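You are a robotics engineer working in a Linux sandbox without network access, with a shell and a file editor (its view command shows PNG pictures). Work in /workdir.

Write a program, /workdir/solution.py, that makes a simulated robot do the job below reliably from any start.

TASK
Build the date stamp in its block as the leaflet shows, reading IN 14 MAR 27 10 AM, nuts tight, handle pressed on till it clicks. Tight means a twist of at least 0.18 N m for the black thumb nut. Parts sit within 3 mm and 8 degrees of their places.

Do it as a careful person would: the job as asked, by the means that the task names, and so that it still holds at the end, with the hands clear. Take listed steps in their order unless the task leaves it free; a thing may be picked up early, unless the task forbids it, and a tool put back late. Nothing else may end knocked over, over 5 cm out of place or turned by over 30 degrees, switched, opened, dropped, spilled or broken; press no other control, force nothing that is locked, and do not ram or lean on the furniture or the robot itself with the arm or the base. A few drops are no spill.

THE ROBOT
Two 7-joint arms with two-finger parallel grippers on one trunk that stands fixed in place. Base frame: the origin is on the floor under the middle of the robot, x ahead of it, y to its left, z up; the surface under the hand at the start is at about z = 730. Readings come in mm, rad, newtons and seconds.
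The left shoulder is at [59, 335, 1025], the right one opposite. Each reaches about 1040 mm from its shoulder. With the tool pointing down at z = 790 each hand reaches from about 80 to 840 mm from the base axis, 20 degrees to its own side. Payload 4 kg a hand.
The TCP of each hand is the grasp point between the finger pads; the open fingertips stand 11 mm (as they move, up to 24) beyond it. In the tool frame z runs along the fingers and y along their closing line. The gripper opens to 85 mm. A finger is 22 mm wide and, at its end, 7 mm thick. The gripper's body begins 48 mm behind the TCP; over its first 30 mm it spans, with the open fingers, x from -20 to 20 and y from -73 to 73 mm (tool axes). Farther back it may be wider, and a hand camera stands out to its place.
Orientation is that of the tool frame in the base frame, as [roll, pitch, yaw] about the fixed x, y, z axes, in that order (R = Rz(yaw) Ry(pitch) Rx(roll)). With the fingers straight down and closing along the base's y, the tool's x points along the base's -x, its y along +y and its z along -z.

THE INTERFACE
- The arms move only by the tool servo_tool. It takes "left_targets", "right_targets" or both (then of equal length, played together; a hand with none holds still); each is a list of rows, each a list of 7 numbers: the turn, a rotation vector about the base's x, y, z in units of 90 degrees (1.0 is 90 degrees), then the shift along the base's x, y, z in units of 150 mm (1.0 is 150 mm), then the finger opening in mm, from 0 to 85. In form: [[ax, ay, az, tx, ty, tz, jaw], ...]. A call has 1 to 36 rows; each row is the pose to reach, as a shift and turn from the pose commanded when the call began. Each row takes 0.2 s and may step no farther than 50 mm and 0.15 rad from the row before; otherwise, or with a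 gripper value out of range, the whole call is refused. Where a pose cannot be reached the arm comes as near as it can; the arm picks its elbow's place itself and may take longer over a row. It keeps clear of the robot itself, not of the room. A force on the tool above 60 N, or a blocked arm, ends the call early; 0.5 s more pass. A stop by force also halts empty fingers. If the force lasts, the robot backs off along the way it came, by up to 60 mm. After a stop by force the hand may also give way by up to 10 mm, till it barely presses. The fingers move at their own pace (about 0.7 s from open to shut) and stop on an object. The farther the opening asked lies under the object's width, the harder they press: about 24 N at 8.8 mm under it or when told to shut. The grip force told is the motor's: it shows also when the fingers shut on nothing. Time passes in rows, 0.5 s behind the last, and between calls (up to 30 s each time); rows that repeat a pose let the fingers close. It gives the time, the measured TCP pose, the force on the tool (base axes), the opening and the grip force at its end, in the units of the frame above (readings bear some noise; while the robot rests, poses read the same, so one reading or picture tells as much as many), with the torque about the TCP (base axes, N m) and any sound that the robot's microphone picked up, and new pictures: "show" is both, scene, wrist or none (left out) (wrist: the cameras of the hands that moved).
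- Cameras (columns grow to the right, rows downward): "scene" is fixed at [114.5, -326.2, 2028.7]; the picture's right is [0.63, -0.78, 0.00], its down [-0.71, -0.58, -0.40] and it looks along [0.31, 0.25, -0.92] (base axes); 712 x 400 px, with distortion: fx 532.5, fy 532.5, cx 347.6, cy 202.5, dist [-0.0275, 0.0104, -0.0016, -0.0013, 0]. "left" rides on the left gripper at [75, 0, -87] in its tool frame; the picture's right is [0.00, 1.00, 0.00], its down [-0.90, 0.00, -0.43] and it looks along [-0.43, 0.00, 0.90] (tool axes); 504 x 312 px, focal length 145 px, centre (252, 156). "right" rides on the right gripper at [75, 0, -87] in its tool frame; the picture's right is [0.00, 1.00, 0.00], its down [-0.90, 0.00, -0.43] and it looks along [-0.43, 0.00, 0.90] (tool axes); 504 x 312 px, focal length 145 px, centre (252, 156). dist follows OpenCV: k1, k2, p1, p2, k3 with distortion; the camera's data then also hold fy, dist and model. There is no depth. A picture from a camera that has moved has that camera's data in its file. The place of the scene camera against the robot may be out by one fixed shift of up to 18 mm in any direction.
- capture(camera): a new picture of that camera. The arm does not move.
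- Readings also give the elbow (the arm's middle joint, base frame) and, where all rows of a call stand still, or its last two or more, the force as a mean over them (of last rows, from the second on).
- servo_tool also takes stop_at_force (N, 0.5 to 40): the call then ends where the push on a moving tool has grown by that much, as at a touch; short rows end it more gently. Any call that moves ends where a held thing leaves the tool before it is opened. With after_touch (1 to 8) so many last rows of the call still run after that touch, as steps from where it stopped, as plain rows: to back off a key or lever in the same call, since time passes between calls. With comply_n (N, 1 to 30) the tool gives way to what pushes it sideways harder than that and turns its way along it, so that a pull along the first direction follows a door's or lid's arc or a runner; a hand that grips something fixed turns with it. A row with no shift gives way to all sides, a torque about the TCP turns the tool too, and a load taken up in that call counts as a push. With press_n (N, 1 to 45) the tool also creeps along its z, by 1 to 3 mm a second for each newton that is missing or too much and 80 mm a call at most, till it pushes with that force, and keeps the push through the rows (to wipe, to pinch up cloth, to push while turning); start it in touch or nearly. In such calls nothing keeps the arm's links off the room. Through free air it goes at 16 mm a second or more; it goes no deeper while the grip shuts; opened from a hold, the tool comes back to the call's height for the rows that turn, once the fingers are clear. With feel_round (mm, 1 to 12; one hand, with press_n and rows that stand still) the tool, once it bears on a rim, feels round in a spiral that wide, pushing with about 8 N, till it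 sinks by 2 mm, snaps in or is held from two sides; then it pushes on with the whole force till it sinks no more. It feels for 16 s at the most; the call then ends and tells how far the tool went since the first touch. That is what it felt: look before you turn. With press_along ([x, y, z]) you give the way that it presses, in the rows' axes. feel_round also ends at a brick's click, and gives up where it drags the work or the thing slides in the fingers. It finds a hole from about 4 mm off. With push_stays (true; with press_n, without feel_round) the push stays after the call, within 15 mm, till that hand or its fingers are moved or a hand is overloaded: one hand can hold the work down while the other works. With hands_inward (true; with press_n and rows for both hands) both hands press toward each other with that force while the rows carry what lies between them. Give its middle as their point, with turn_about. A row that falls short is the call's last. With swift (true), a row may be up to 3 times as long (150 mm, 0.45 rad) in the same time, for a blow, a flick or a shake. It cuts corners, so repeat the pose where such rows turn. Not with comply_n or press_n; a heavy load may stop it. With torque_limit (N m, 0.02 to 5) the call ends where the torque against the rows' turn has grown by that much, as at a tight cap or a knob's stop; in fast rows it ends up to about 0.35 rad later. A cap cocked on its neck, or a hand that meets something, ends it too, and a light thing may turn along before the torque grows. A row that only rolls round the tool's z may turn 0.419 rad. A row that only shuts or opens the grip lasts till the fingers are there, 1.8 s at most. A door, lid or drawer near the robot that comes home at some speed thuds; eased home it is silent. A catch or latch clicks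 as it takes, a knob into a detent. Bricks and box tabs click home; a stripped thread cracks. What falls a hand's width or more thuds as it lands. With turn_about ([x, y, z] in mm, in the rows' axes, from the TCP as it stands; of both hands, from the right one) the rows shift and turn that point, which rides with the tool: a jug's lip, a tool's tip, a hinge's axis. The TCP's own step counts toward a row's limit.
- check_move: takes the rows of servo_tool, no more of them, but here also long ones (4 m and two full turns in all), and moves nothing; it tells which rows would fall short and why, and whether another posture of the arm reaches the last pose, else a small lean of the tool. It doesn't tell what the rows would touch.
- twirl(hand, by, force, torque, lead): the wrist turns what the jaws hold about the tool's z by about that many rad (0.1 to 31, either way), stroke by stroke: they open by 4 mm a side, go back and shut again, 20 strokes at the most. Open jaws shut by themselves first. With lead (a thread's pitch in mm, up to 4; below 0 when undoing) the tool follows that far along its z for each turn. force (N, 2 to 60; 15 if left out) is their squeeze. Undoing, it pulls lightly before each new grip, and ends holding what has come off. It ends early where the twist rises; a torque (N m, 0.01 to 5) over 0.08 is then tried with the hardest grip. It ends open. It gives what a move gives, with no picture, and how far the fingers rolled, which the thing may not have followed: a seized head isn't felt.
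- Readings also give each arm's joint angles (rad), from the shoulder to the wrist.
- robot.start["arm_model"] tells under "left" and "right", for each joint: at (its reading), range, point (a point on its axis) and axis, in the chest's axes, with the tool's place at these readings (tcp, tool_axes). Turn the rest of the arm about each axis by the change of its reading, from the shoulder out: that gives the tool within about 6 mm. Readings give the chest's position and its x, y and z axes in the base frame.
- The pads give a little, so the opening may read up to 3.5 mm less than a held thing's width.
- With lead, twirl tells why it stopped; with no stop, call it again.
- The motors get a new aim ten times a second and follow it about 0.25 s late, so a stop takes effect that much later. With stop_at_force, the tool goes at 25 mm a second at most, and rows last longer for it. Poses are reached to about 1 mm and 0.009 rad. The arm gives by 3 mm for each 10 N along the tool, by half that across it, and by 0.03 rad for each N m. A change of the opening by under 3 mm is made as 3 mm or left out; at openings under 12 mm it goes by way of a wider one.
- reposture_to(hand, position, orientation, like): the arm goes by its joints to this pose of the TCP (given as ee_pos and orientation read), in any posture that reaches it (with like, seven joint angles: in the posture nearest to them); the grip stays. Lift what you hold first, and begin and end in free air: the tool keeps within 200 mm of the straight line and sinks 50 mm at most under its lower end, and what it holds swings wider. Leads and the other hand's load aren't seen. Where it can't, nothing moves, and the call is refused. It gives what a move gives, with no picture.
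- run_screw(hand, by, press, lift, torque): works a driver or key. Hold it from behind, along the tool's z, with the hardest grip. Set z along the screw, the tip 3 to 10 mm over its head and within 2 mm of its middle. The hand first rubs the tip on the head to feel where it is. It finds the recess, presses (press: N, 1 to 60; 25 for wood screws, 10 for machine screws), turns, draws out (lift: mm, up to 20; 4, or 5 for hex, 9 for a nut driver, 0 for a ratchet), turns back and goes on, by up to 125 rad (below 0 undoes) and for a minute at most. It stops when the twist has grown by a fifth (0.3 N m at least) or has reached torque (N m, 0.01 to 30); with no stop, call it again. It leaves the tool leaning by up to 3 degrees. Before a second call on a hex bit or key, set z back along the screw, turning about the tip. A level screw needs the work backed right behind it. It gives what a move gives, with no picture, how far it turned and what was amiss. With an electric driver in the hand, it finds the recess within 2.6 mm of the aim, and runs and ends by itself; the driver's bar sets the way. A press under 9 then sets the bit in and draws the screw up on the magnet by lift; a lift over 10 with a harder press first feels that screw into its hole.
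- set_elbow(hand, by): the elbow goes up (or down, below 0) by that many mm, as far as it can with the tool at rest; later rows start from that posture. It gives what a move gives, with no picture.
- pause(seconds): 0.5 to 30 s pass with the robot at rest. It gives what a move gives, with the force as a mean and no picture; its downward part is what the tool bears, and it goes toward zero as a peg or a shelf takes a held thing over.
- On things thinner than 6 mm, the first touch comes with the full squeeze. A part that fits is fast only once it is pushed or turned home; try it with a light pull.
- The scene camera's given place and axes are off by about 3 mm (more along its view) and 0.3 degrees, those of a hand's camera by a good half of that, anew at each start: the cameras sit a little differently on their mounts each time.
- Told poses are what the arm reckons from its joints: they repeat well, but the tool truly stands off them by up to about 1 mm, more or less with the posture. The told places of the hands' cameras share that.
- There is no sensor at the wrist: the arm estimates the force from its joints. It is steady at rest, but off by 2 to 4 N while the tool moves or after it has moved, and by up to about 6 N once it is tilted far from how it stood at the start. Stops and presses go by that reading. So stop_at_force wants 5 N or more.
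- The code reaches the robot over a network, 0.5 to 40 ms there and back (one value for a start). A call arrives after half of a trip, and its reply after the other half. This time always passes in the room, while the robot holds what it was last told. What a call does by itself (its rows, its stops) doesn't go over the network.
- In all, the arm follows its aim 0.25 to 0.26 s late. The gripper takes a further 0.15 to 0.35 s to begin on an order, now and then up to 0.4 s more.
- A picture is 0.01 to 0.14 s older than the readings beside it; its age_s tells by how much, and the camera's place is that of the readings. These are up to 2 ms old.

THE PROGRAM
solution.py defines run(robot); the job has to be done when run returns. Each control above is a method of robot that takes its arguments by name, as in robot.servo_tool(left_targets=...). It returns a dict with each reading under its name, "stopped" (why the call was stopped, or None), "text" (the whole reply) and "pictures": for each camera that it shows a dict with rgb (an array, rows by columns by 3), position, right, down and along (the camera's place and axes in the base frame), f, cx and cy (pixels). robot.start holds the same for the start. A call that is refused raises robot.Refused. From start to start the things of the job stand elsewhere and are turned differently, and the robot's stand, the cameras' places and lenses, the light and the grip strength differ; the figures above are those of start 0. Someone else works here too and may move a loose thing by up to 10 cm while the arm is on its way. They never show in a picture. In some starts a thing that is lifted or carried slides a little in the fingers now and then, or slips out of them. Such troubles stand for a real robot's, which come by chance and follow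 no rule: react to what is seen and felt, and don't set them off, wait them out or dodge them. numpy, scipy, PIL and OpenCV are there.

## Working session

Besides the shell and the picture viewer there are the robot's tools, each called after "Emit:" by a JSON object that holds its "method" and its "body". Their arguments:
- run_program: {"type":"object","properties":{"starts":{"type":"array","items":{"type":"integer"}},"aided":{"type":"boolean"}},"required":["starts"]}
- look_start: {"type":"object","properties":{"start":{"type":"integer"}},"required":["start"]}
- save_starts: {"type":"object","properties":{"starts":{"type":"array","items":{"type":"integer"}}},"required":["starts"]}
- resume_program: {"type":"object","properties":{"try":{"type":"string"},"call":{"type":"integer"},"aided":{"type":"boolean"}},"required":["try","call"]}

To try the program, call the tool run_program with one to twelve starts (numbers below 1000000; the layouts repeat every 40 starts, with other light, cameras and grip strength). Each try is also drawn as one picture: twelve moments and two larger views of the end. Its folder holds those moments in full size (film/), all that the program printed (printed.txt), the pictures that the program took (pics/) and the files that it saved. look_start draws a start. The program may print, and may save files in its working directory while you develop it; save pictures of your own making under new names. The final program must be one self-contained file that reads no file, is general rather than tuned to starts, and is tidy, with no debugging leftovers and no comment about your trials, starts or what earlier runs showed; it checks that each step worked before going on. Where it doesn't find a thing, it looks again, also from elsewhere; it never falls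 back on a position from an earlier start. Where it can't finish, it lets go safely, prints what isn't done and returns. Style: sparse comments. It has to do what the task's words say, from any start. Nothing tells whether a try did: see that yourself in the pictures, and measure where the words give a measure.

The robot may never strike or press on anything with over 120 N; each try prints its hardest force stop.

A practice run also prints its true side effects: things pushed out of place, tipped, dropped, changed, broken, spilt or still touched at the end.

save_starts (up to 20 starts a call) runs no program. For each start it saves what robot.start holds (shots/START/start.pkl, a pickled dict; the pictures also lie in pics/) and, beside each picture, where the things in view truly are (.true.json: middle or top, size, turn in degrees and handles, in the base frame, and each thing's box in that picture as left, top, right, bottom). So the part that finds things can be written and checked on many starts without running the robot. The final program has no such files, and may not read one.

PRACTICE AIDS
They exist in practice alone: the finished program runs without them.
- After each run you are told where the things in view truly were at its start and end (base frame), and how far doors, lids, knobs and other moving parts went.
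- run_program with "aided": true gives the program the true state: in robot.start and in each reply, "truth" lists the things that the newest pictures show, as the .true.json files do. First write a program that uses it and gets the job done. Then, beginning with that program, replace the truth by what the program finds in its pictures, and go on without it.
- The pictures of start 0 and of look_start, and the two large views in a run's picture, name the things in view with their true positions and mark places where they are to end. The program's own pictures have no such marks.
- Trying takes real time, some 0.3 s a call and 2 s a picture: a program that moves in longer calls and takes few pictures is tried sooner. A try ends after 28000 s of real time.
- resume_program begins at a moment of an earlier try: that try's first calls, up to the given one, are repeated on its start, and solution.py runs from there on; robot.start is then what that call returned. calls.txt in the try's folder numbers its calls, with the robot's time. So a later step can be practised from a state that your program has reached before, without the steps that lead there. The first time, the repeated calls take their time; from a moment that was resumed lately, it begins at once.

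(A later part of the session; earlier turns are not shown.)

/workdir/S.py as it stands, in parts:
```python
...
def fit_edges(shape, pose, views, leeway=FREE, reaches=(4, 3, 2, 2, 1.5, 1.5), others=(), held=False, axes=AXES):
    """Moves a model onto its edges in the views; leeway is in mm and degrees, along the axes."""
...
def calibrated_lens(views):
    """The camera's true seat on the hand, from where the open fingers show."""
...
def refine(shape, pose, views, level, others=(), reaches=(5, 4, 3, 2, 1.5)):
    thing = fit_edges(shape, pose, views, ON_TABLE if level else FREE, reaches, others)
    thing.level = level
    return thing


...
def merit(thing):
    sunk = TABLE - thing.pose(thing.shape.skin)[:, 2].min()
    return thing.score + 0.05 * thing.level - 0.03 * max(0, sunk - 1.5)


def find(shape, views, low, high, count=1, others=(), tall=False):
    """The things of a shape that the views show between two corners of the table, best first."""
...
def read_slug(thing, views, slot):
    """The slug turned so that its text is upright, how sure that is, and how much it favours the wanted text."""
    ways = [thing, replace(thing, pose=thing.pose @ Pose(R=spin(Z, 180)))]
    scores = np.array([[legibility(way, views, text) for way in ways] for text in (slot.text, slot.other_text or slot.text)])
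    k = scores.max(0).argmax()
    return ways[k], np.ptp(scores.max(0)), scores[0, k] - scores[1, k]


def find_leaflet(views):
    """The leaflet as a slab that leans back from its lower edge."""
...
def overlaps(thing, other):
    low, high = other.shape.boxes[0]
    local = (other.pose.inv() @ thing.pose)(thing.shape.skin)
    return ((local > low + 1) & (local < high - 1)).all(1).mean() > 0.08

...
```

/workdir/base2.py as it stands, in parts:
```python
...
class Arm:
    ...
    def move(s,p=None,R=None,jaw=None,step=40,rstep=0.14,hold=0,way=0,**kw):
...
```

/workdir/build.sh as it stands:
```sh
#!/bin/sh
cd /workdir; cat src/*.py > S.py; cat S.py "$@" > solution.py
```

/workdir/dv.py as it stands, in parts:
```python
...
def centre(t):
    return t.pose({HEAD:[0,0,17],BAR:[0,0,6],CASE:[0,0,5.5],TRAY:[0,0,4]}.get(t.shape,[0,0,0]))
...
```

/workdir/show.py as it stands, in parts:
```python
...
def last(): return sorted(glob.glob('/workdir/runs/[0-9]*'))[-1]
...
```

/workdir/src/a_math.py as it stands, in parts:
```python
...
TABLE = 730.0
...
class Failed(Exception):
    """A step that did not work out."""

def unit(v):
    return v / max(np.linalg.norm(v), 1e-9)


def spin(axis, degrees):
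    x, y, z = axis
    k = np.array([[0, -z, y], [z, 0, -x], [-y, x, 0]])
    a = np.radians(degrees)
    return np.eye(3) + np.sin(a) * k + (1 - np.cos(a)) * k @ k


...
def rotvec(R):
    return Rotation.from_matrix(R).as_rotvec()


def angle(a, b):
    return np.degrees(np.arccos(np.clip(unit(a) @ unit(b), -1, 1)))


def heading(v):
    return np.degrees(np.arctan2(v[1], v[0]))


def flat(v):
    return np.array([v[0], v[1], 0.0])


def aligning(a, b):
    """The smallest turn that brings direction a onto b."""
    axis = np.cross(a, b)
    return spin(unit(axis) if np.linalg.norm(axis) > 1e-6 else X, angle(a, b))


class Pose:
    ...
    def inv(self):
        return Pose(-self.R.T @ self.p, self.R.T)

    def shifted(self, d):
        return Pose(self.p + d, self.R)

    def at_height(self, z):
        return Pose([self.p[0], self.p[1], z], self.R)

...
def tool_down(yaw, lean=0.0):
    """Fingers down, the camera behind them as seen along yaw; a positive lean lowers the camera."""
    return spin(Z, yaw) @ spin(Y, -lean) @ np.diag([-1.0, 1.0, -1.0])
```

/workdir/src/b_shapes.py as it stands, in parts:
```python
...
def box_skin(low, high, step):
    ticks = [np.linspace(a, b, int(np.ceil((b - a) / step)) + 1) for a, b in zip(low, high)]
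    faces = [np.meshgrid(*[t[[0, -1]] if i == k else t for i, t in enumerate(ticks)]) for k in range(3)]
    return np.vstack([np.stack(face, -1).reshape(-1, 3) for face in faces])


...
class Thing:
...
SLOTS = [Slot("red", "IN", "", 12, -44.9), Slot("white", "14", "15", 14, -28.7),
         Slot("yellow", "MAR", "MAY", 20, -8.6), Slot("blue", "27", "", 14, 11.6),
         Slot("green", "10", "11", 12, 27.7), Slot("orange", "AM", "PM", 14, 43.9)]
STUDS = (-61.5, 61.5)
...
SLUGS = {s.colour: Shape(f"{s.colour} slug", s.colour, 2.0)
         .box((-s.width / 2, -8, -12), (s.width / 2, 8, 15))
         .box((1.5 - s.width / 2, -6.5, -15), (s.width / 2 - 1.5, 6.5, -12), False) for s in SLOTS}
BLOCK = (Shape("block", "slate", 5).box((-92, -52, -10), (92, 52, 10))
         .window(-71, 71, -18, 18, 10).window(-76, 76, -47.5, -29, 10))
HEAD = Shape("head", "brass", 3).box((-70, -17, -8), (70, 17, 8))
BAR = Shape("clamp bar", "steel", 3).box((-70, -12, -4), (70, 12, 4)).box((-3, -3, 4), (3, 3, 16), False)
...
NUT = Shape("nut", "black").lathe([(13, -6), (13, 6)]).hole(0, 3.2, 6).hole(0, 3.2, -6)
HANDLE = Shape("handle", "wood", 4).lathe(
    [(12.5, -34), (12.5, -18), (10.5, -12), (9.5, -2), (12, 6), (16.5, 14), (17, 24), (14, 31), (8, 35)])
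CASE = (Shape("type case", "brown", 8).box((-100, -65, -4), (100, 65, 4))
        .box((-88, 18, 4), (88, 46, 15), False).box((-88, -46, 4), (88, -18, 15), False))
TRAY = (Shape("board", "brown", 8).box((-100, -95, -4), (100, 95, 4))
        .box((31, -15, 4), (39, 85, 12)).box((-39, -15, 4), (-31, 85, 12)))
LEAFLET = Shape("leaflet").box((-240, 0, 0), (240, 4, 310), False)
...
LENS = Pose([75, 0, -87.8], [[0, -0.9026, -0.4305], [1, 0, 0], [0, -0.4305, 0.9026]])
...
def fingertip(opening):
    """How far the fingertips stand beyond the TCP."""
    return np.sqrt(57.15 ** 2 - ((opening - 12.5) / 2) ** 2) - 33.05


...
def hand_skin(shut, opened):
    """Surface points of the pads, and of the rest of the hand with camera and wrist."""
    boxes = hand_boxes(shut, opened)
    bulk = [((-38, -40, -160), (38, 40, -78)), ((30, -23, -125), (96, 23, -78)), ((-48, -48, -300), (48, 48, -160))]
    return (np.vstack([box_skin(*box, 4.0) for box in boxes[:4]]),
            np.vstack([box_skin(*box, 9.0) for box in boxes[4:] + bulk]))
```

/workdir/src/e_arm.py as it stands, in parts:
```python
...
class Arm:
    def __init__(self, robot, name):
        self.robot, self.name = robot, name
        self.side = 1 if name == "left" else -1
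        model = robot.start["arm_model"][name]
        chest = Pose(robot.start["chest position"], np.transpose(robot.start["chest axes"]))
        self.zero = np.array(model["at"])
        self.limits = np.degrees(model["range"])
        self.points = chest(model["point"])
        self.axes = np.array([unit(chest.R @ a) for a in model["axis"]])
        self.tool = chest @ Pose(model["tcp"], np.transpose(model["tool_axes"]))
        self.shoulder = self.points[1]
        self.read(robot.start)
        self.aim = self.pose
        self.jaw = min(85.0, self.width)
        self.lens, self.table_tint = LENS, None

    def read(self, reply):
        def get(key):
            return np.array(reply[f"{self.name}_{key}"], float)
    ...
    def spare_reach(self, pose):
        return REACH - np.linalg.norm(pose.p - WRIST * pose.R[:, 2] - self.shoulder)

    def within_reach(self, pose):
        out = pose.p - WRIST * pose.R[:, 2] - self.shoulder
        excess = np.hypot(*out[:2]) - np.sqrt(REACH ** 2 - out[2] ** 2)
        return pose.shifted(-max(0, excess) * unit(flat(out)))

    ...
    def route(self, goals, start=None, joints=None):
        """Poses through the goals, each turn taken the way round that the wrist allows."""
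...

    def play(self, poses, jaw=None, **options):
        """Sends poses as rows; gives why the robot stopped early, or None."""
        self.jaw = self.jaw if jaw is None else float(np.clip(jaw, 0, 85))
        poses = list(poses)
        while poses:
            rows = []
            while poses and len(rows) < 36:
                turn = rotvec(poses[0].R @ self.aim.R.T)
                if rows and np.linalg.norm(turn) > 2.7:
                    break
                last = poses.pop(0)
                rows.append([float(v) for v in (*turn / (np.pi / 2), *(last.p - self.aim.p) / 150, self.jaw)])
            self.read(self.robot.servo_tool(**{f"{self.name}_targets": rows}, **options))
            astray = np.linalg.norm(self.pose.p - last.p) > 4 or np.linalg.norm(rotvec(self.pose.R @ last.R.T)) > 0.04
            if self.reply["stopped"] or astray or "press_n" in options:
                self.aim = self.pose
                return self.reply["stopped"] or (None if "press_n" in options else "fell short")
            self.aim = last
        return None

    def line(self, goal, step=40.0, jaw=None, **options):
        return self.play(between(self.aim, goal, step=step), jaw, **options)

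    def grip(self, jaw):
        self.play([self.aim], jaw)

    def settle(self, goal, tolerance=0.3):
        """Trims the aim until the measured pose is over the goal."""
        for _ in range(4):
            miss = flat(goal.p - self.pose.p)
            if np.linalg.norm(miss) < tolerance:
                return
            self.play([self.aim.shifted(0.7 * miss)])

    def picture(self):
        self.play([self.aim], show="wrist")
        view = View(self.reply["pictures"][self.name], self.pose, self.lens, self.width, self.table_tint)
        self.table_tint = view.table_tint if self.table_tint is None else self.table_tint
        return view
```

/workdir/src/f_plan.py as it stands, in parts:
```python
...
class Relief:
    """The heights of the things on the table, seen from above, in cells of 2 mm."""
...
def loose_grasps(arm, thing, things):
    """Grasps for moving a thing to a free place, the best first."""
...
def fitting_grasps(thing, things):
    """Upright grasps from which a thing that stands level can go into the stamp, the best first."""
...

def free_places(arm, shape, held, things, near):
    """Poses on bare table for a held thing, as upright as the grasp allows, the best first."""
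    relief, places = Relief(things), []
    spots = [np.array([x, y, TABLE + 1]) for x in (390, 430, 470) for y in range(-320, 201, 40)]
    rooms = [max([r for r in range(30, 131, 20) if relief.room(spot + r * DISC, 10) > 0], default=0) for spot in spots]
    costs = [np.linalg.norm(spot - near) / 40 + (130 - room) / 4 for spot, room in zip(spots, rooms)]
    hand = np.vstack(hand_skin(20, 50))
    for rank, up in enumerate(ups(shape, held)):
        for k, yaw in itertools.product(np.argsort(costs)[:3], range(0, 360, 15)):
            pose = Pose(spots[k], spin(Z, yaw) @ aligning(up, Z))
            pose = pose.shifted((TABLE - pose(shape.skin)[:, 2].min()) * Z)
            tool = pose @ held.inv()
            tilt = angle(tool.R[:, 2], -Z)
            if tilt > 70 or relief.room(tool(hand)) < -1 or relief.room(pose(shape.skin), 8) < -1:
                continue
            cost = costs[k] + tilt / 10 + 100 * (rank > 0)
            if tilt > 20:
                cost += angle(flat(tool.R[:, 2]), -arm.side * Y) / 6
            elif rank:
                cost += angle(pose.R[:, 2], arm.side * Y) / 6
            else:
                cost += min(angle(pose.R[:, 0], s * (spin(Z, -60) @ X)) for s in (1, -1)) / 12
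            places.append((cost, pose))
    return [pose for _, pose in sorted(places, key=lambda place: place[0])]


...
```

```bash
cd /workdir; cat > src/g_hands.py <<'E'


# ---------------------------------------------------------------- looking, taking and putting down

COUNTS = {BLOCK: 1, CASE: 1, TRAY: 1, HEAD: 1, BAR: 1, HANDLE: 1, NUT: 2,
          **{SLUGS[slot.colour]: 2 if slot.other_text else 1 for slot in SLOTS}}
SURVEY = {"left": [(540, 300), (690, 280), (680, 80), (540, 60)],
          "right": [(540, -130), (680, -130), (690, -400), (540, -420)]}


def slot_of(shape):
    return next(slot for slot in SLOTS if slot.colour == shape.colour)


def apart(a, b):
    return np.linalg.norm(a.pose.p - b.pose.p)


class Bench:
    """The two arms and what is known of the table."""

    def __init__(self, robot):
        self.left, self.right = Arm(robot, "left"), Arm(robot, "right")
        self.things, self.built, self.parked, self.failed_grasps = [], [], set(), []
        self.surveys = 0

    def of(self, shape):
        return [thing for thing in self.things if thing.shape is shape and thing not in self.built]

    def outline(self, arm, jaw):
        points = list(hand_skin(*sorted(4 * round(w / 4) for w in (arm.width, arm.width if arm.held else jaw))))
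        return np.vstack(points + ([arm.held.pose(arm.held.shape.skin)] if arm.held else []))

    def travel(self, arm, goal, jaw=85):
        """Moves over everything to a pose, with the other arm out of the way."""
        other = self.left if arm is self.right else self.right
        if goal.p[2] < 940:
            self.park(other)
        self.parked.discard(arm)
        relief, points = Relief(self.things), self.outline(arm, jaw)
        height = max(arm.aim.p[2], goal.p[2])
        poses = [arm.aim.at_height(height)] + arm.route([goal.at_height(height)], arm.aim.at_height(height))[0]
        height += max(0, 10 - min(relief.room(pose(points), 14) for pose in poses))
        rise, goals = arm.aim.at_height(height), [goal.at_height(height)] + [goal] * int(height > goal.p[2] + 0.01)
        if height > arm.aim.p[2] + 0.01:
            if arm.held or abs(jaw - arm.width) < 5:
                goals.insert(0, rise)
            else:
                arm.move(arm.route([rise])[0])
        arm.move(arm.route(goals)[0], None if arm.held else jaw)

    def park(self, arm):
        if arm not in self.parked:
            self.travel(arm, Pose([370, arm.side * 480, 950], tool_down(arm.side * 70)))
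            self.parked.add(arm)

    def survey(self):
        """Looks over the whole table; each further survey looks from other places."""
        shift = np.array([(0, 0, 0), (-70, 70, 0), (-30, -80, 30)][self.surveys % 3])
        views = []
        for arm in (self.left, self.right):
            own = []
            for x, y in SURVEY[arm.name]:
                self.travel(arm, arm.within_reach(Pose(shift + [x, y, 865], tool_down(arm.side * 20))))
                own.append(arm.picture())
            arm.lens = calibrated_lens(own)
            for view in own:
                view.camera = view.tool @ arm.lens
            views += own
        self.surveys += 1
        self.things = [thing for thing in self.things if thing in self.built or (self.built and thing.shape is BLOCK)]
        self.things += find_leaflet(views)
        shapes = [shape for shape in COUNTS if not (self.built and shape is BLOCK)]
        self.scan(views, shapes, np.array([620, -90]), np.array([270, 560]), self.surveys > 1)
        for thing in self.things:
            if thing.shape.slug and thing.upright:
                thing.favour = 0.1 * read_slug(thing, views, slot_of(thing.shape))[2]

    def scan(self, views, shapes, centre, span, tall=False):
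        """Replaces what is known of these shapes around a centre by what the views show."""
        for shape in shapes:
            old = [t for t in self.of(shape) if (np.abs(t.pose.p[:2] - centre[:2]) < span - 5).all()]
            self.things = [thing for thing in self.things if thing not in old]
            room = COUNTS[shape] - sum(thing.shape is shape for thing in self.built)
            hiding = [t for t in self.things if t.shape in (CASE, BLOCK) or t in self.built]
            found = find(shape, views, centre[:2] - span, centre[:2] + span, COUNTS[shape], hiding, tall) if room else []
            for thing in found:
                large = [t for t in self.things if t.shape is shape or not t.shape.slug or t in self.built]
                if thing.score > (0.25 if shape in (BLOCK, CASE, TRAY) else 0.38) and not any(
                        overlaps(thing, other) for other in large):
                    thing.favour = next((t.favour for t in old if apart(t, thing) < 10), 0.0)
                    self.things.append(thing)
            surplus = sorted(self.of(shape), key=lambda thing: (thing in found, merit(thing)))[::-1][room:]
            self.things = [thing for thing in self.things if thing not in surplus]

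    def look(self, arm, point, yaw, height=0.0, spread=0.0):
        """Pictures of a point from four sides."""
        relief, points, poses = Relief(self.things), np.vstack(hand_skin(84, 84)), []
        outward = heading(point - arm.shoulder)
        for turn in sorted((arm.side * (yaw + 90 * k - outward) - 5) % 360 + 5 for k in range(4)):
            R = tool_down(outward + arm.side * min(turn, 315))
            for back in (0, 20, 45, 75, 110):
                spot = point + spread * R[:, 0] - back * X
                pose = arm.within_reach(Pose(spot, R).at_height(max(point[2] + 38, TABLE + 52) + height))
                lift = max(0, 11 - relief.room(pose(points), 16))
                if lift < 45:
                    break
            poses.append(arm.within_reach(pose.shifted(lift * Z)))
        if arm.route(poses[-1:])[0][:len(arm.route(poses[:1])[0])][-1].p is not None and \
                len(arm.route(poses[-1:])[0]) < len(arm.route(poses[:1])[0]):
            poses.reverse()
        views = []
        for pose in poses:
            self.travel(arm, pose)
            views.append(arm.picture())
        return views

    def examine(self, arm, thing):
        """Looks closely at a thing; gives it as now seen, or None if it is no longer there."""
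        shape, point = thing.shape, thing.pose.p
        side = thing.pose.R[:, 0] if abs(thing.pose.R[2, 2]) > 0.7 else thing.pose.R[:, 2]
        long = shape in (HEAD, BAR, BLOCK)
        views = self.look(arm, point, heading(side) + 45 * long, 15 * long)
        for neighbour in [t for t in self.things if t.shape not in (shape, BLOCK, CASE, TRAY, LEAFLET, HEAD, BAR)]:
            if neighbour not in self.built and apart(neighbour, thing) < 60:
                for seen in find(neighbour.shape, views, neighbour.pose.p - 45, neighbour.pose.p + 45)[:1]:
                    if seen.score > 0.5 and apart(seen, neighbour) < 15:
                        neighbour.pose, neighbour.level = seen.pose, seen.level
        self.scan(views, [shape], point, 135 if long else 70 if shape is HANDLE else 45, point[2] > TABLE + 28)
        for seen in self.of(shape):
            if apart(seen, thing) < 25:
                return seen, views
        self.search(arm, shape, point)
        return None, views

    def search(self, arm, shape, point):
        views = self.look(arm, np.array([point[0], point[1], TABLE]), 20, 70, 25)
        self.scan(views, [shape], point, 200 if shape in (HEAD, BAR, BLOCK) else 150, True)

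    def choose(self, shape):
        """The loose thing of this shape that is most likely the wanted one."""
        for _ in range(3):
            things = [thing for thing in self.of(shape) if thing.favour > -0.025]
            if things:
                return max(things, key=lambda thing: thing.favour + 0.001 * thing.score)
            self.survey()
        raise GiveUp(f"the {shape.name} was not found")

    def first_feasible(self, arm, grasps, onward=lambda grasp: []):
        def cost(grasp):
            return grasp.cost + 6 * sum(
                np.linalg.norm(grasp.tool.p - tool.p) < 12 and abs(grasp.tool.R[:, 1] @ tool.R[:, 1]) > 0.95
                for tool in self.failed_grasps)
        for grasp in sorted(grasps, key=cost)[:25]:
            if arm.can_visit([grasp.tool.shifted(25 * Z), grasp.tool] + onward(grasp)):
                return grasp
        return None

    def pick(self, arm, thing, grasp):
        room = Relief(self.things).room(grasp.tool(np.vstack(hand_skin(84, 84))), 14)
        self.travel(arm, arm.within_reach(grasp.tool.shifted(max(20, 10 - room) * Z)))
        others = [t for t in self.things if t is not thing and apart(t, thing) < 130]
        check = fit_edges(thing.shape, thing.pose, [arm.picture()], (2, 2, 0.5, 1, 1, 2), (3, 2, 1.5), others)
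        if check.score < 0.25 or apart(check, thing) > 3:
            raise Failed(f"the {thing.shape.name} is not where it was seen")
        self.failed_grasps.append(grasp.tool)
        arm.grip(grasp.opening)
        arm.move(arm.route([grasp.tool.at_height(arm.aim.p[2])])[0])
        if arm.lower(grasp.tool, 3.0) > 2.5:
            raise Failed(f"the fingers met something beside the {thing.shape.name}")
        arm.grip(0)
        if abs(arm.width - grasp.width + 0.5) > 3.5:
            raise Failed(f"the grip on the {thing.shape.name} reads {arm.width:.0f} mm")
        self.things.remove(thing)
        arm.held = replace(thing, pose=centred(thing.shape, arm.pose.inv() @ thing.pose))
        arm.move(arm.route([arm.aim.shifted(25 * Z)])[0])
        self.failed_grasps.clear()

    def set_down(self, arm):
        held = arm.held
        near = (arm.pose.p + [430, -60, TABLE]) / 2
        for pose in free_places(arm, held.shape, held.pose, self.things, near)[:20]:
            tool = pose @ held.pose.inv()
            if arm.can_visit([tool.shifted(40 * Z), tool]):
                break
        else:
            raise Failed(f"there is no free place for the {held.shape.name}")
        self.travel(arm, tool.shifted(15 * Z))
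        arm.lower(tool.shifted(-3 * Z), 1.5)
        self.let_go(arm, Thing(held.shape, pose, 1.0, True, held.favour))

    def let_go(self, arm, thing, gap=18):
        arm.held = None
        self.things.append(thing)
        arm.grip(arm.width + gap)
        arm.move(arm.route([arm.aim.shifted(-35 * arm.aim.R[:, 2])])[0])

    def take(self, shape, targets):
        """Ends with the thing upright in the right hand; gives the one of the target poses that suits."""
        shunned = None
        for _ in range(10):
            thing = self.choose(shape)
            near = self.right.spare_reach(Pose(thing.pose.p + 55 * Z, tool_down(0))) > 0
            arm = self.right if thing.pose.p[1] < -20 or (near and thing.upright) else self.left
            if arm is shunned:
                arm = self.left if arm is self.right else self.right
            thing, views = self.examine(arm, thing)
            if not thing:
                continue
            sure = True
            if shape.slug and thing.upright:
                turned_right, margin, thing.favour = read_slug(thing, views, slot_of(shape))
                thing.pose, sure = turned_right.pose, margin > 0.06
                if thing is not self.choose(shape):
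                    continue
            if arm is self.right and thing.upright and sure:
                for target in targets:
                    def onward(grasp):
                        return [(target @ thing.pose.inv() @ grasp.tool).shifted(up * Z) for up in (25, 0)]
                    grasp = self.first_feasible(arm, fitting_grasps(thing, self.things), onward)
                    if grasp:
                        self.pick(arm, thing, grasp)
                        return target
            grasp = self.first_feasible(arm, loose_grasps(arm, thing, self.things))
            shunned = None if grasp else arm
            if grasp:
                self.pick(arm, thing, grasp)
                self.set_down(arm)
        raise Failed(f"the {shape.name} could not be taken")

    def recover(self):
        """After a mishap: puts down what is still held, and notes where a lost thing fell."""
        for arm in (self.left, self.right):
            if arm in self.parked:
                continue
            if arm.held and arm.width < 6:
                fallen = Pose(arm.pose.p).at_height(TABLE + 10)
                shape, arm.held = arm.held.shape, None
                arm.line(arm.aim.shifted(15 * Z))
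                self.search(arm, shape, fallen.p)
            elif arm.held:
                self.set_down(arm)
            else:
                arm.grip(max(arm.jaw, min(85, arm.width + 8)))
                arm.line(arm.within_reach(arm.aim.shifted(25 * Z)))
E
cat > src/h_job.py <<'E'


# ---------------------------------------------------------------- the job

class Job(Bench):
    block = head = None

    def retry(self, step, *args):
        for _ in range(7):
            try:
                if self.troubled:
                    self.recover()
                self.troubled = False
                return step(*args)
            except Failed as trouble:
                self.troubled = True
                print(f"Trying again: {trouble}.")
        raise GiveUp("it kept going wrong")

    troubled = False

    def reach_to_spare(self, block):
        return min(self.right.spare_reach(Pose(block([x, 0, 90]), tool_down(0))) for x in STUDS)

    def ready_block(self):
        for _ in range(6):
            self.block, _ = self.examine(self.right, self.choose(BLOCK))
            if self.block and self.reach_to_spare(self.block.pose) > 0:
                return
            if self.block:
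                self.draw_block_nearer()
        raise Failed("the block is not within reach")

    def draw_block_nearer(self):
        arm, block = self.right, self.block.pose
        relief = Relief([thing for thing in self.things if thing is not self.block])
        sole, home = block(box_skin((-92, -52, -9), (92, 52, -9), 5)), unit(flat(arm.shoulder - block.p))
        pulls = []
        for way in (spin(Z, a) @ home for a in range(-60, 61, 10)):
            length = next((d for d in range(5, 250, 5) if self.reach_to_spare(block.shifted(d * way)) > 4), 250)
            blocked = any(relief.room(sole + d * way, 4) < 0 for d in range(5, length + 6, 5))
            pulls.append((length + 300 * blocked, length * way))
        pull = min(pulls, key=lambda option: option[0])[1]
        along = block.R[:, 0] @ unit(pull)
        spot = block([45 * along, 0, 4])
        outward = heading(-pull)
        tools = [Pose(spot - fingertip(16) * R[:, 2] + 11 * np.sin(np.radians(lean)) * Z, R)
                 for lean in (0, 8, 16, 24) for R in [tool_down(outward, lean)]]
        tool = next((tool for tool in tools if arm.spare_reach(tool.shifted(25 * Z)) > 0), tools[-1])
        self.travel(arm, tool.shifted(25 * Z), 16)
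        arm.lower(tool.shifted(-2 * Z), 2.0)
        arm.line(arm.aim.shifted(pull + 12 * unit(pull)), step=3.5, press_n=18, press_along=[0, 0, -1])
        arm.line(arm.aim.shifted(25 * Z - 2 * unit(pull)))
        self.block.pose = block.shifted(pull)

    def lower_onto(self, base, target, depth):
        """Brings the held part over its place on the base and lowers it; gives how high it stays."""
        arm, held = self.right, self.right.held
        hover = (target @ held.pose.inv()).shifted((depth + 6) * Z)
        self.travel(arm, hover)
        view = arm.picture()
        seen = fit_edges(held.shape, view.tool @ held.pose, [view], (2, 0.2, 0.7, 0.3, 3, 0.3), (5, 4, 3, 2, 1.5, 1.5),
                         held=True, axes=view.tool.R)
        stamp = [thing for thing in [self.block] + self.built if thing is not base]
        check = fit_edges(base.shape, base.pose, [view], (2, 2, 0.01, 0.01, 0.01, 2), (4, 3, 2, 1.5), stamp + [seen], True)
        note("hover", held.shape.name, view.tool.inv() @ seen.pose, held.pose, seen.score, base.pose.inv() @ check.pose, check.score)
        if check.score < 0.2 or apart(check, base) > 2.5:
            raise Moved("the stamp is not where it was seen")
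        if seen.score < 0.3 or np.linalg.norm(seen.pose.p - view.tool(held.pose.p)) > 3:
            raise Failed(f"the {held.shape.name} has slid in the fingers")
        goal = target @ held.pose.inv()
        arm.line(goal.shifted((depth + 2) * Z))
        arm.settle(goal)
        trim = flat(arm.aim.p - goal.p)
        arm.lower(goal.shifted(trim - 1.5 * Z), 1.0)
        note("lowered", arm.pose.p - goal.p, arm.force)
        if arm.pose.p[2] - goal.p[2] > 1.5:
            arm.play([arm.aim], press_n=6, feel_round=2.5)
            note("felt", arm.pose.p - goal.p, arm.force, arm.reply["text"])
        return arm.pose.p[2] - goal.p[2]

    def install(self, shape, base, places, depth, slack=1.5):
        target = self.take(shape, [base.pose @ place for place in places])
        if self.lower_onto(base, target, depth) > slack:
            self.right.line(self.right.aim.shifted((depth + 8) * Z))
            raise Failed(f"the {shape.name} did not go in")
        return Thing(shape, target, 1.0, True)

    def confirm(self, part, point):
        """Looks at the stamp, renews the head's pose and checks the part that was fitted last."""
        views = self.look(self.right, point, heading(self.block.pose.R[:, 0]))
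        others = [thing for thing in [self.block] + self.built if thing is not part]
        seen = refine(part.shape, part.pose, views, False, others, (4, 3, 2, 1.5, 1.5))
        note("confirm", part.shape.name, part.pose.inv() @ seen.pose, seen.score)
        if seen.score < 0.3 or apart(seen, part) > 2.5 or angle(seen.pose.R[:, 2], Z) > 7:
            raise Failed(f"the {part.shape.name} does not sit in its place")
        self.built.append(part)
        head = self.head = self.built[0]
        seen = refine(HEAD, head.pose, views, True, [self.block] + self.built[1:], (2, 1.5, 1.5))
        note("head", head.pose.inv() @ seen.pose, seen.score)
        shift = seen.pose @ head.pose.inv()
        for thing in self.built:
            thing.pose = shift @ thing.pose

    def fit_head(self):
        head = self.install(HEAD, self.block, [Pose(12 * Z)], 6)
        self.let_go(self.right, head, 10)
        self.confirm(head, head.pose([SLOTS[0].x, 0, 8]))

    def fit_slug(self, slot):
        slug = self.install(SLUGS[slot.colour], self.head, [Pose([slot.x, 0, 7])], 13)
        self.let_go(self.right, slug, 8)
        self.confirm(slug, self.head.pose([slot.x + 17 if slot is not SLOTS[-1] else 0, 0, 10]))

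    def fit_bar(self):
        bar = self.install(BAR, self.head, [Pose(26 * Z, spin(Z, a)) for a in (0, 180)], 20)
        self.let_go(self.right, bar, 10)
        self.confirm(bar, self.head.pose([0, 0, 25]))

    def steps(self):
        yield "the block", self.ready_block
        yield "the head", self.fit_head
        for slot in SLOTS:
            yield f"the slug {slot.text}", functools.partial(self.fit_slug, slot)
        yield "the clamp bar", self.fit_bar


def run(robot):
    job = Job(robot)
    steps = list(job.steps())
    try:
        job.retry(job.survey)
        while steps:
            job.retry(steps[0][1])
            print(f"Done: {steps.pop(0)[0]}.")
    except GiveUp as trouble:
        print(f"Gave up, as {trouble}. Not done: {', '.join(name for name, _ in steps)}.")
    for arm in (job.left, job.right):
        job.park(arm)
E
python - <<'E'
s=open('/workdir/src/a_math.py').read()
s=s.replace('''def unit(''','''class Moved(Failed):
    """The block is no longer where it was."""


class GiveUp(Exception):
    """The job cannot be finished."""


def unit(''',1)
open('/workdir/src/a_math.py','w').write(s)
s=open('/workdir/src/e_arm.py').read()
s=s.replace("self.lens, self.table_tint = LENS, None","self.lens, self.table_tint, self.held = LENS, None, None")
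s=s.replace('''    def play(self''','''    def can_visit(self, goals):
        return all(self.spare_reach(goal) > 0 for goal in goals) and self.route(goals)[2] > 3

    def play(self''')
s=s.replace('''    def line(self''','''    def move(self, poses, jaw=None):
        stopped = self.play(poses, jaw)
        if self.held and self.width < 6:
            raise Failed(f"the {self.held.shape.name} slipped out of the fingers")
        if stopped:
            raise Failed(f"the {self.name} arm did not arrive ({stopped})")

    def lower(self, goal, step):
        """Goes down to the goal or to a touch; gives how far above the goal the tool is."""
        for _ in range(3):
            before = self.pose.p[2]
            stopped = self.line(goal, step, stop_at_force=6)
            if not stopped or before - self.pose.p[2] < 1 or self.pose.p[2] - goal.p[2] < 3.5:
                break
        if self.held and self.width < 6:
            raise Failed(f"the {self.held.shape.name} slipped out of the fingers")
        return self.pose.p[2] - goal.p[2]

    def line(self''')
open('/workdir/src/e_arm.py','w').write(s)
s=open('/workdir/src/f_plan.py').read()
s=s.replace('''def free_places(''','''def centred(shape, held):
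    """The pose in the tool frame that a thing takes when the pads close on it."""
    line = held.R[1]
    if shape in (NUT, HANDLE):
        line = unit(flat(line))
    else:
        line = np.where(np.abs(line) == np.abs(line).max(), np.sign(line), 0)
    held = Pose(20 * Z, aligning(held.R @ line, Y)) @ held.shifted(-20 * Z)
    across = held(shape.skin)[:, 1]
    return held.shifted(-(across.min() + across.max()) / 2 * Y)


def free_places(''')
open('/workdir/src/f_plan.py','w').write(s)
s=open('/workdir/src/g_hands.py').read()
s=s.replace('''        if arm.route(poses[-1:])[0][:len(arm.route(poses[:1])[0])][-1].p is not None and \\
                len(arm.route(poses[-1:])[0]) < len(arm.route(poses[:1])[0]):
''','''        if len(arm.route(poses[-1:])[0]) < len(arm.route(poses[:1])[0]):
''')
open('/workdir/src/g_hands.py','w').write(s)
E
cat > dev.py <<'E'


# ---- development harness
import pickle as _pk, traceback as _tb, time as _time, sys as _sys
_LOG=[];_NOTES=[]
def _fmt(a):
    if isinstance(a,Pose): return '<%s|%s>'%(' '.join('%.1f'%x for x in a.p),' '.join('%.1f'%x for x in np.degrees(rotvec(a.R))))
    if isinstance(a,np.ndarray): return '[%s]'%' '.join('%.1f'%x for x in a.ravel())
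    if isinstance(a,(float,np.floating)): return '%.2f'%a
    if isinstance(a,str) and '\n' in a: return ' / '.join(l[:200] for l in a.split('\n') if not l.startswith(('left','right','chest','clock')))
    return str(a)
def note(*a): _NOTES.append('#%d '%len(_LOG)+' '.join(map(_fmt,a)))
_print=print
def print(*a):
    note(*a)
    if not str(a[0]).startswith('Done'): _print('#%d'%len(_LOG),*a)
class _Rec:
    def __init__(s,r): s._r=r;s.start=r.start;s.Refused=r.Refused
    def __getattr__(s,n):
        def f(**k):
            o=getattr(s._r,n)(**k);q=dict(o);q['pictures']={c:{a:b for a,b in p.items() if a!='rgb'} for c,p in (o.get('pictures') or {}).items()}
            _LOG.append((n,k,q));return o
        return f
_run=run
def run(robot):
    t0=_time.process_time()
    try: _run(_Rec(robot))
    except Exception: note(_tb.format_exc().replace('\n',' // '));_print('#%d CRASH'%len(_LOG),_tb.format_exc()[-500:])
    _print('last:',([n for n in _NOTES if ' Done' in n] or [''])[-1],'cpu %d'%(_time.process_time()-t0))
    if not getattr(robot,'offline',0):
        st=dict(robot.start);st['pictures']={}
        _pk.dump((st,_LOG),open('log.pkl','wb'));open('notes.txt','w').write('\n'.join(_NOTES)+'\n')
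E
./build.sh dev.py; python -c "import solution"
```

```text
(no output)
```

Emit:
{"method": "run_program", "body": {"starts": [3], "aided": true}}

```text
start 3: the program ran to its end; ended at 175 s after 97 calls; force stops 0; side effects: none; picture: runs/018_start3/film.png
truly, at the start (base frame, mm): setting block middle [669.0, -119.0, 740.0], turned 6.0 degrees; stamp head middle [678.0, -455.0, 767.0], turned -159.0 degrees; red type slug middle [563.0, 149.0, 738.0], turned 90.0 degrees; white type slug middle [666.0, 186.0, 753.0], turned 2.0 degrees; yellow type slug middle [558.0, 30.0, 738.0], turned -94.0 degrees; blue type slug middle [753.0, 32.0, 738.0], turned -108.0 degrees; green type slug middle [556.0, 119.0, 736.0], turned 42.0 degrees; orange type slug middle [744.0, 214.0, 737.0], turned 40.0 degrees; clamp bar middle [577.0, -320.0, 748.0], turned 55.0 degrees; black thumb nut middle [720.0, -260.0, 736.0], turned -59.0 degrees; black thumb nut middle [756.0, -359.0, 741.0], turned -74.0 degrees; stamp handle middle [565.0, -445.0, 750.0], turned -108.0 degrees; yellow type slug middle [625.0, 162.0, 753.0], turned -90.0 degrees; orange type slug middle [625.0, 90.0, 753.0], turned -90.0 degrees; white type slug middle [689.0, 126.0, 753.0], turned -90.0 degrees; type case middle [657.0, 90.0, 739.0], turned -90.0 degrees
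truly, at the end (base frame, mm): setting block middle [669.0, -119.0, 740.0], turned 6.0 degrees; stamp head middle [670.0, -119.0, 769.0], turned 6.0 degrees; red type slug middle [309.0, 379.0, 746.0], turned -16.0 degrees; white type slug middle [666.0, 186.0, 753.0], turned 2.0 degrees; yellow type slug middle [558.0, 30.0, 738.0], turned -94.0 degrees; blue type slug middle [753.0, 32.0, 738.0], turned -108.0 degrees; green type slug middle [556.0, 121.0, 736.0], turned -16.0 degrees; orange type slug middle [744.0, 214.0, 737.0], turned 40.0 degrees; clamp bar middle [577.0, -320.0, 748.0], turned 55.0 degrees; black thumb nut middle [720.0, -260.0, 736.0], turned -59.0 degrees; black thumb nut middle [756.0, -359.0, 741.0], turned -74.0 degrees; stamp handle middle [565.0, -445.0, 751.0], turned -109.0 degrees; yellow t-shirt middle [630.0, 494.0, 762.0], its own corners (two of the hem, then the upper outer ends) [[551.0, 490.0, 731.0], [623.0, 499.0, 731.0], [679.0, 396.0, 731.0], [575.0, 571.0, 731.0]], the middle of its top edge [714.0, 472.0, 735.0], 21% lying open; stamp board middle [656.0, -383.0, 738.0], turned -90.0 degrees
#96 Trying again: there is no free place for the red slug.
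#96 Trying again: there is no free place for the red slug.
#96 Trying again: there is no free place for the red slug.
#96 Trying again: there is no free place for the red slug.
#96 Trying again: there is no free place for the red slug.
#96 Trying again: there is no free place for the red slug.
#96 Trying again: there is no free place for the red slug.
#96 Gave up, as it kept going wrong. Not done: the slug IN, the slug 14, the slug MAR, the slug 27, the slug 10, the slug AM, the clamp bar.
#97 CRASH    self.travel(arm, Pose([370, arm.side * 480, 950], tool_down(arm.side * 70)))
    ~~~~~~~~~~~^^^^^^^^^^^^^^^^^^^^^^^^^^^^^^^^^^^^^^^^^^^^^^^^^^^^^^^^^^^^^^^^^
  File "solution.py", line 1042, in travel
    arm.move(arm.route(goals)[0], None if arm.held else jaw)
    ~~~~~~~~^^^^^^^^^^^^^^^^^^^^^^^^^^^^^^^^^^^^^^^^^^^^^^^^
  File "solution.py", line 785, in move
    raise Failed(f"the {self.held.shape.name} slipped out of the fingers")
<run_path>.Failed: the red slug slipped out of the fingers

last: #80 Done: the head. cpu 25
```

```bash
cd /workdir && ls && wc -l src/*.py && cat build.sh dev.py && cat runs/018_start3/notes.txt | head -100
```

```text
S.py
base0.py
base1.py
base2.py
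build.sh
collect.py
data.py
dev.py
dv.py
geo.py
pics
runs
sheet.py
shots
show.py
solution.py
src
start0
stats.py
t1.py
t_cal.py
t_close.py
t_find.py
t_ik.py
t_leaf.py
t_text.py
t_text2.py
t_text3.py
truth.py
v
   91 src/a_math.py
  159 src/b_shapes.py
  158 src/c_view.py
  243 src/d_find.py
  168 src/e_arm.py
  173 src/f_plan.py
  244 src/g_hands.py
  139 src/h_job.py
 1375 total
#!/bin/sh
cd /workdir; cat src/*.py > S.py; cat S.py "$@" > solution.py


# ---- development harness
import pickle as _pk, traceback as _tb, time as _time, sys as _sys
_LOG=[];_NOTES=[]
def _fmt(a):
    if isinstance(a,Pose): return '<%s|%s>'%(' '.join('%.1f'%x for x in a.p),' '.join('%.1f'%x for x in np.degrees(rotvec(a.R))))
    if isinstance(a,np.ndarray): return '[%s]'%' '.join('%.1f'%x for x in a.ravel())
    if isinstance(a,(float,np.floating)): return '%.2f'%a
    if isinstance(a,str) and '\n' in a: return ' / '.join(l[:200] for l in a.split('\n') if not l.startswith(('left','right','chest','clock')))
    return str(a)
def note(*a): _NOTES.append('#%d '%len(_LOG)+' '.join(map(_fmt,a)))
_print=print
def print(*a):
    note(*a)
    if not str(a[0]).startswith('Done'): _print('#%d'%len(_LOG),*a)
class _Rec:
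    def __init__(s,r): s._r=r;s.start=r.start;s.Refused=r.Refused
    def __getattr__(s,n):
        def f(**k):
            o=getattr(s._r,n)(**k);q=dict(o);q['pictures']={c:{a:b for a,b in p.items() if a!='rgb'} for c,p in (o.get('pictures') or {}).items()}
            _LOG.append((n,k,q));return o
        return f
_run=run
def run(robot):
    t0=_time.process_time()
    try: _run(_Rec(robot))
    except Exception: note(_tb.format_exc().replace('\n',' // '));_print('#%d CRASH'%len(_LOG),_tb.format_exc()[-500:])
    _print('last:',([n for n in _NOTES if ' Done' in n] or [''])[-1],'cpu %d'%(_time.process_time()-t0))
    if not getattr(robot,'offline',0):
        st=dict(robot.start);st['pictures']={}
        _pk.dump((st,_LOG),open('log.pkl','wb'));open('notes.txt','w').write('\n'.join(_NOTES)+'\n')cat: runs/018_start3/notes.txt: No such file or directory
```

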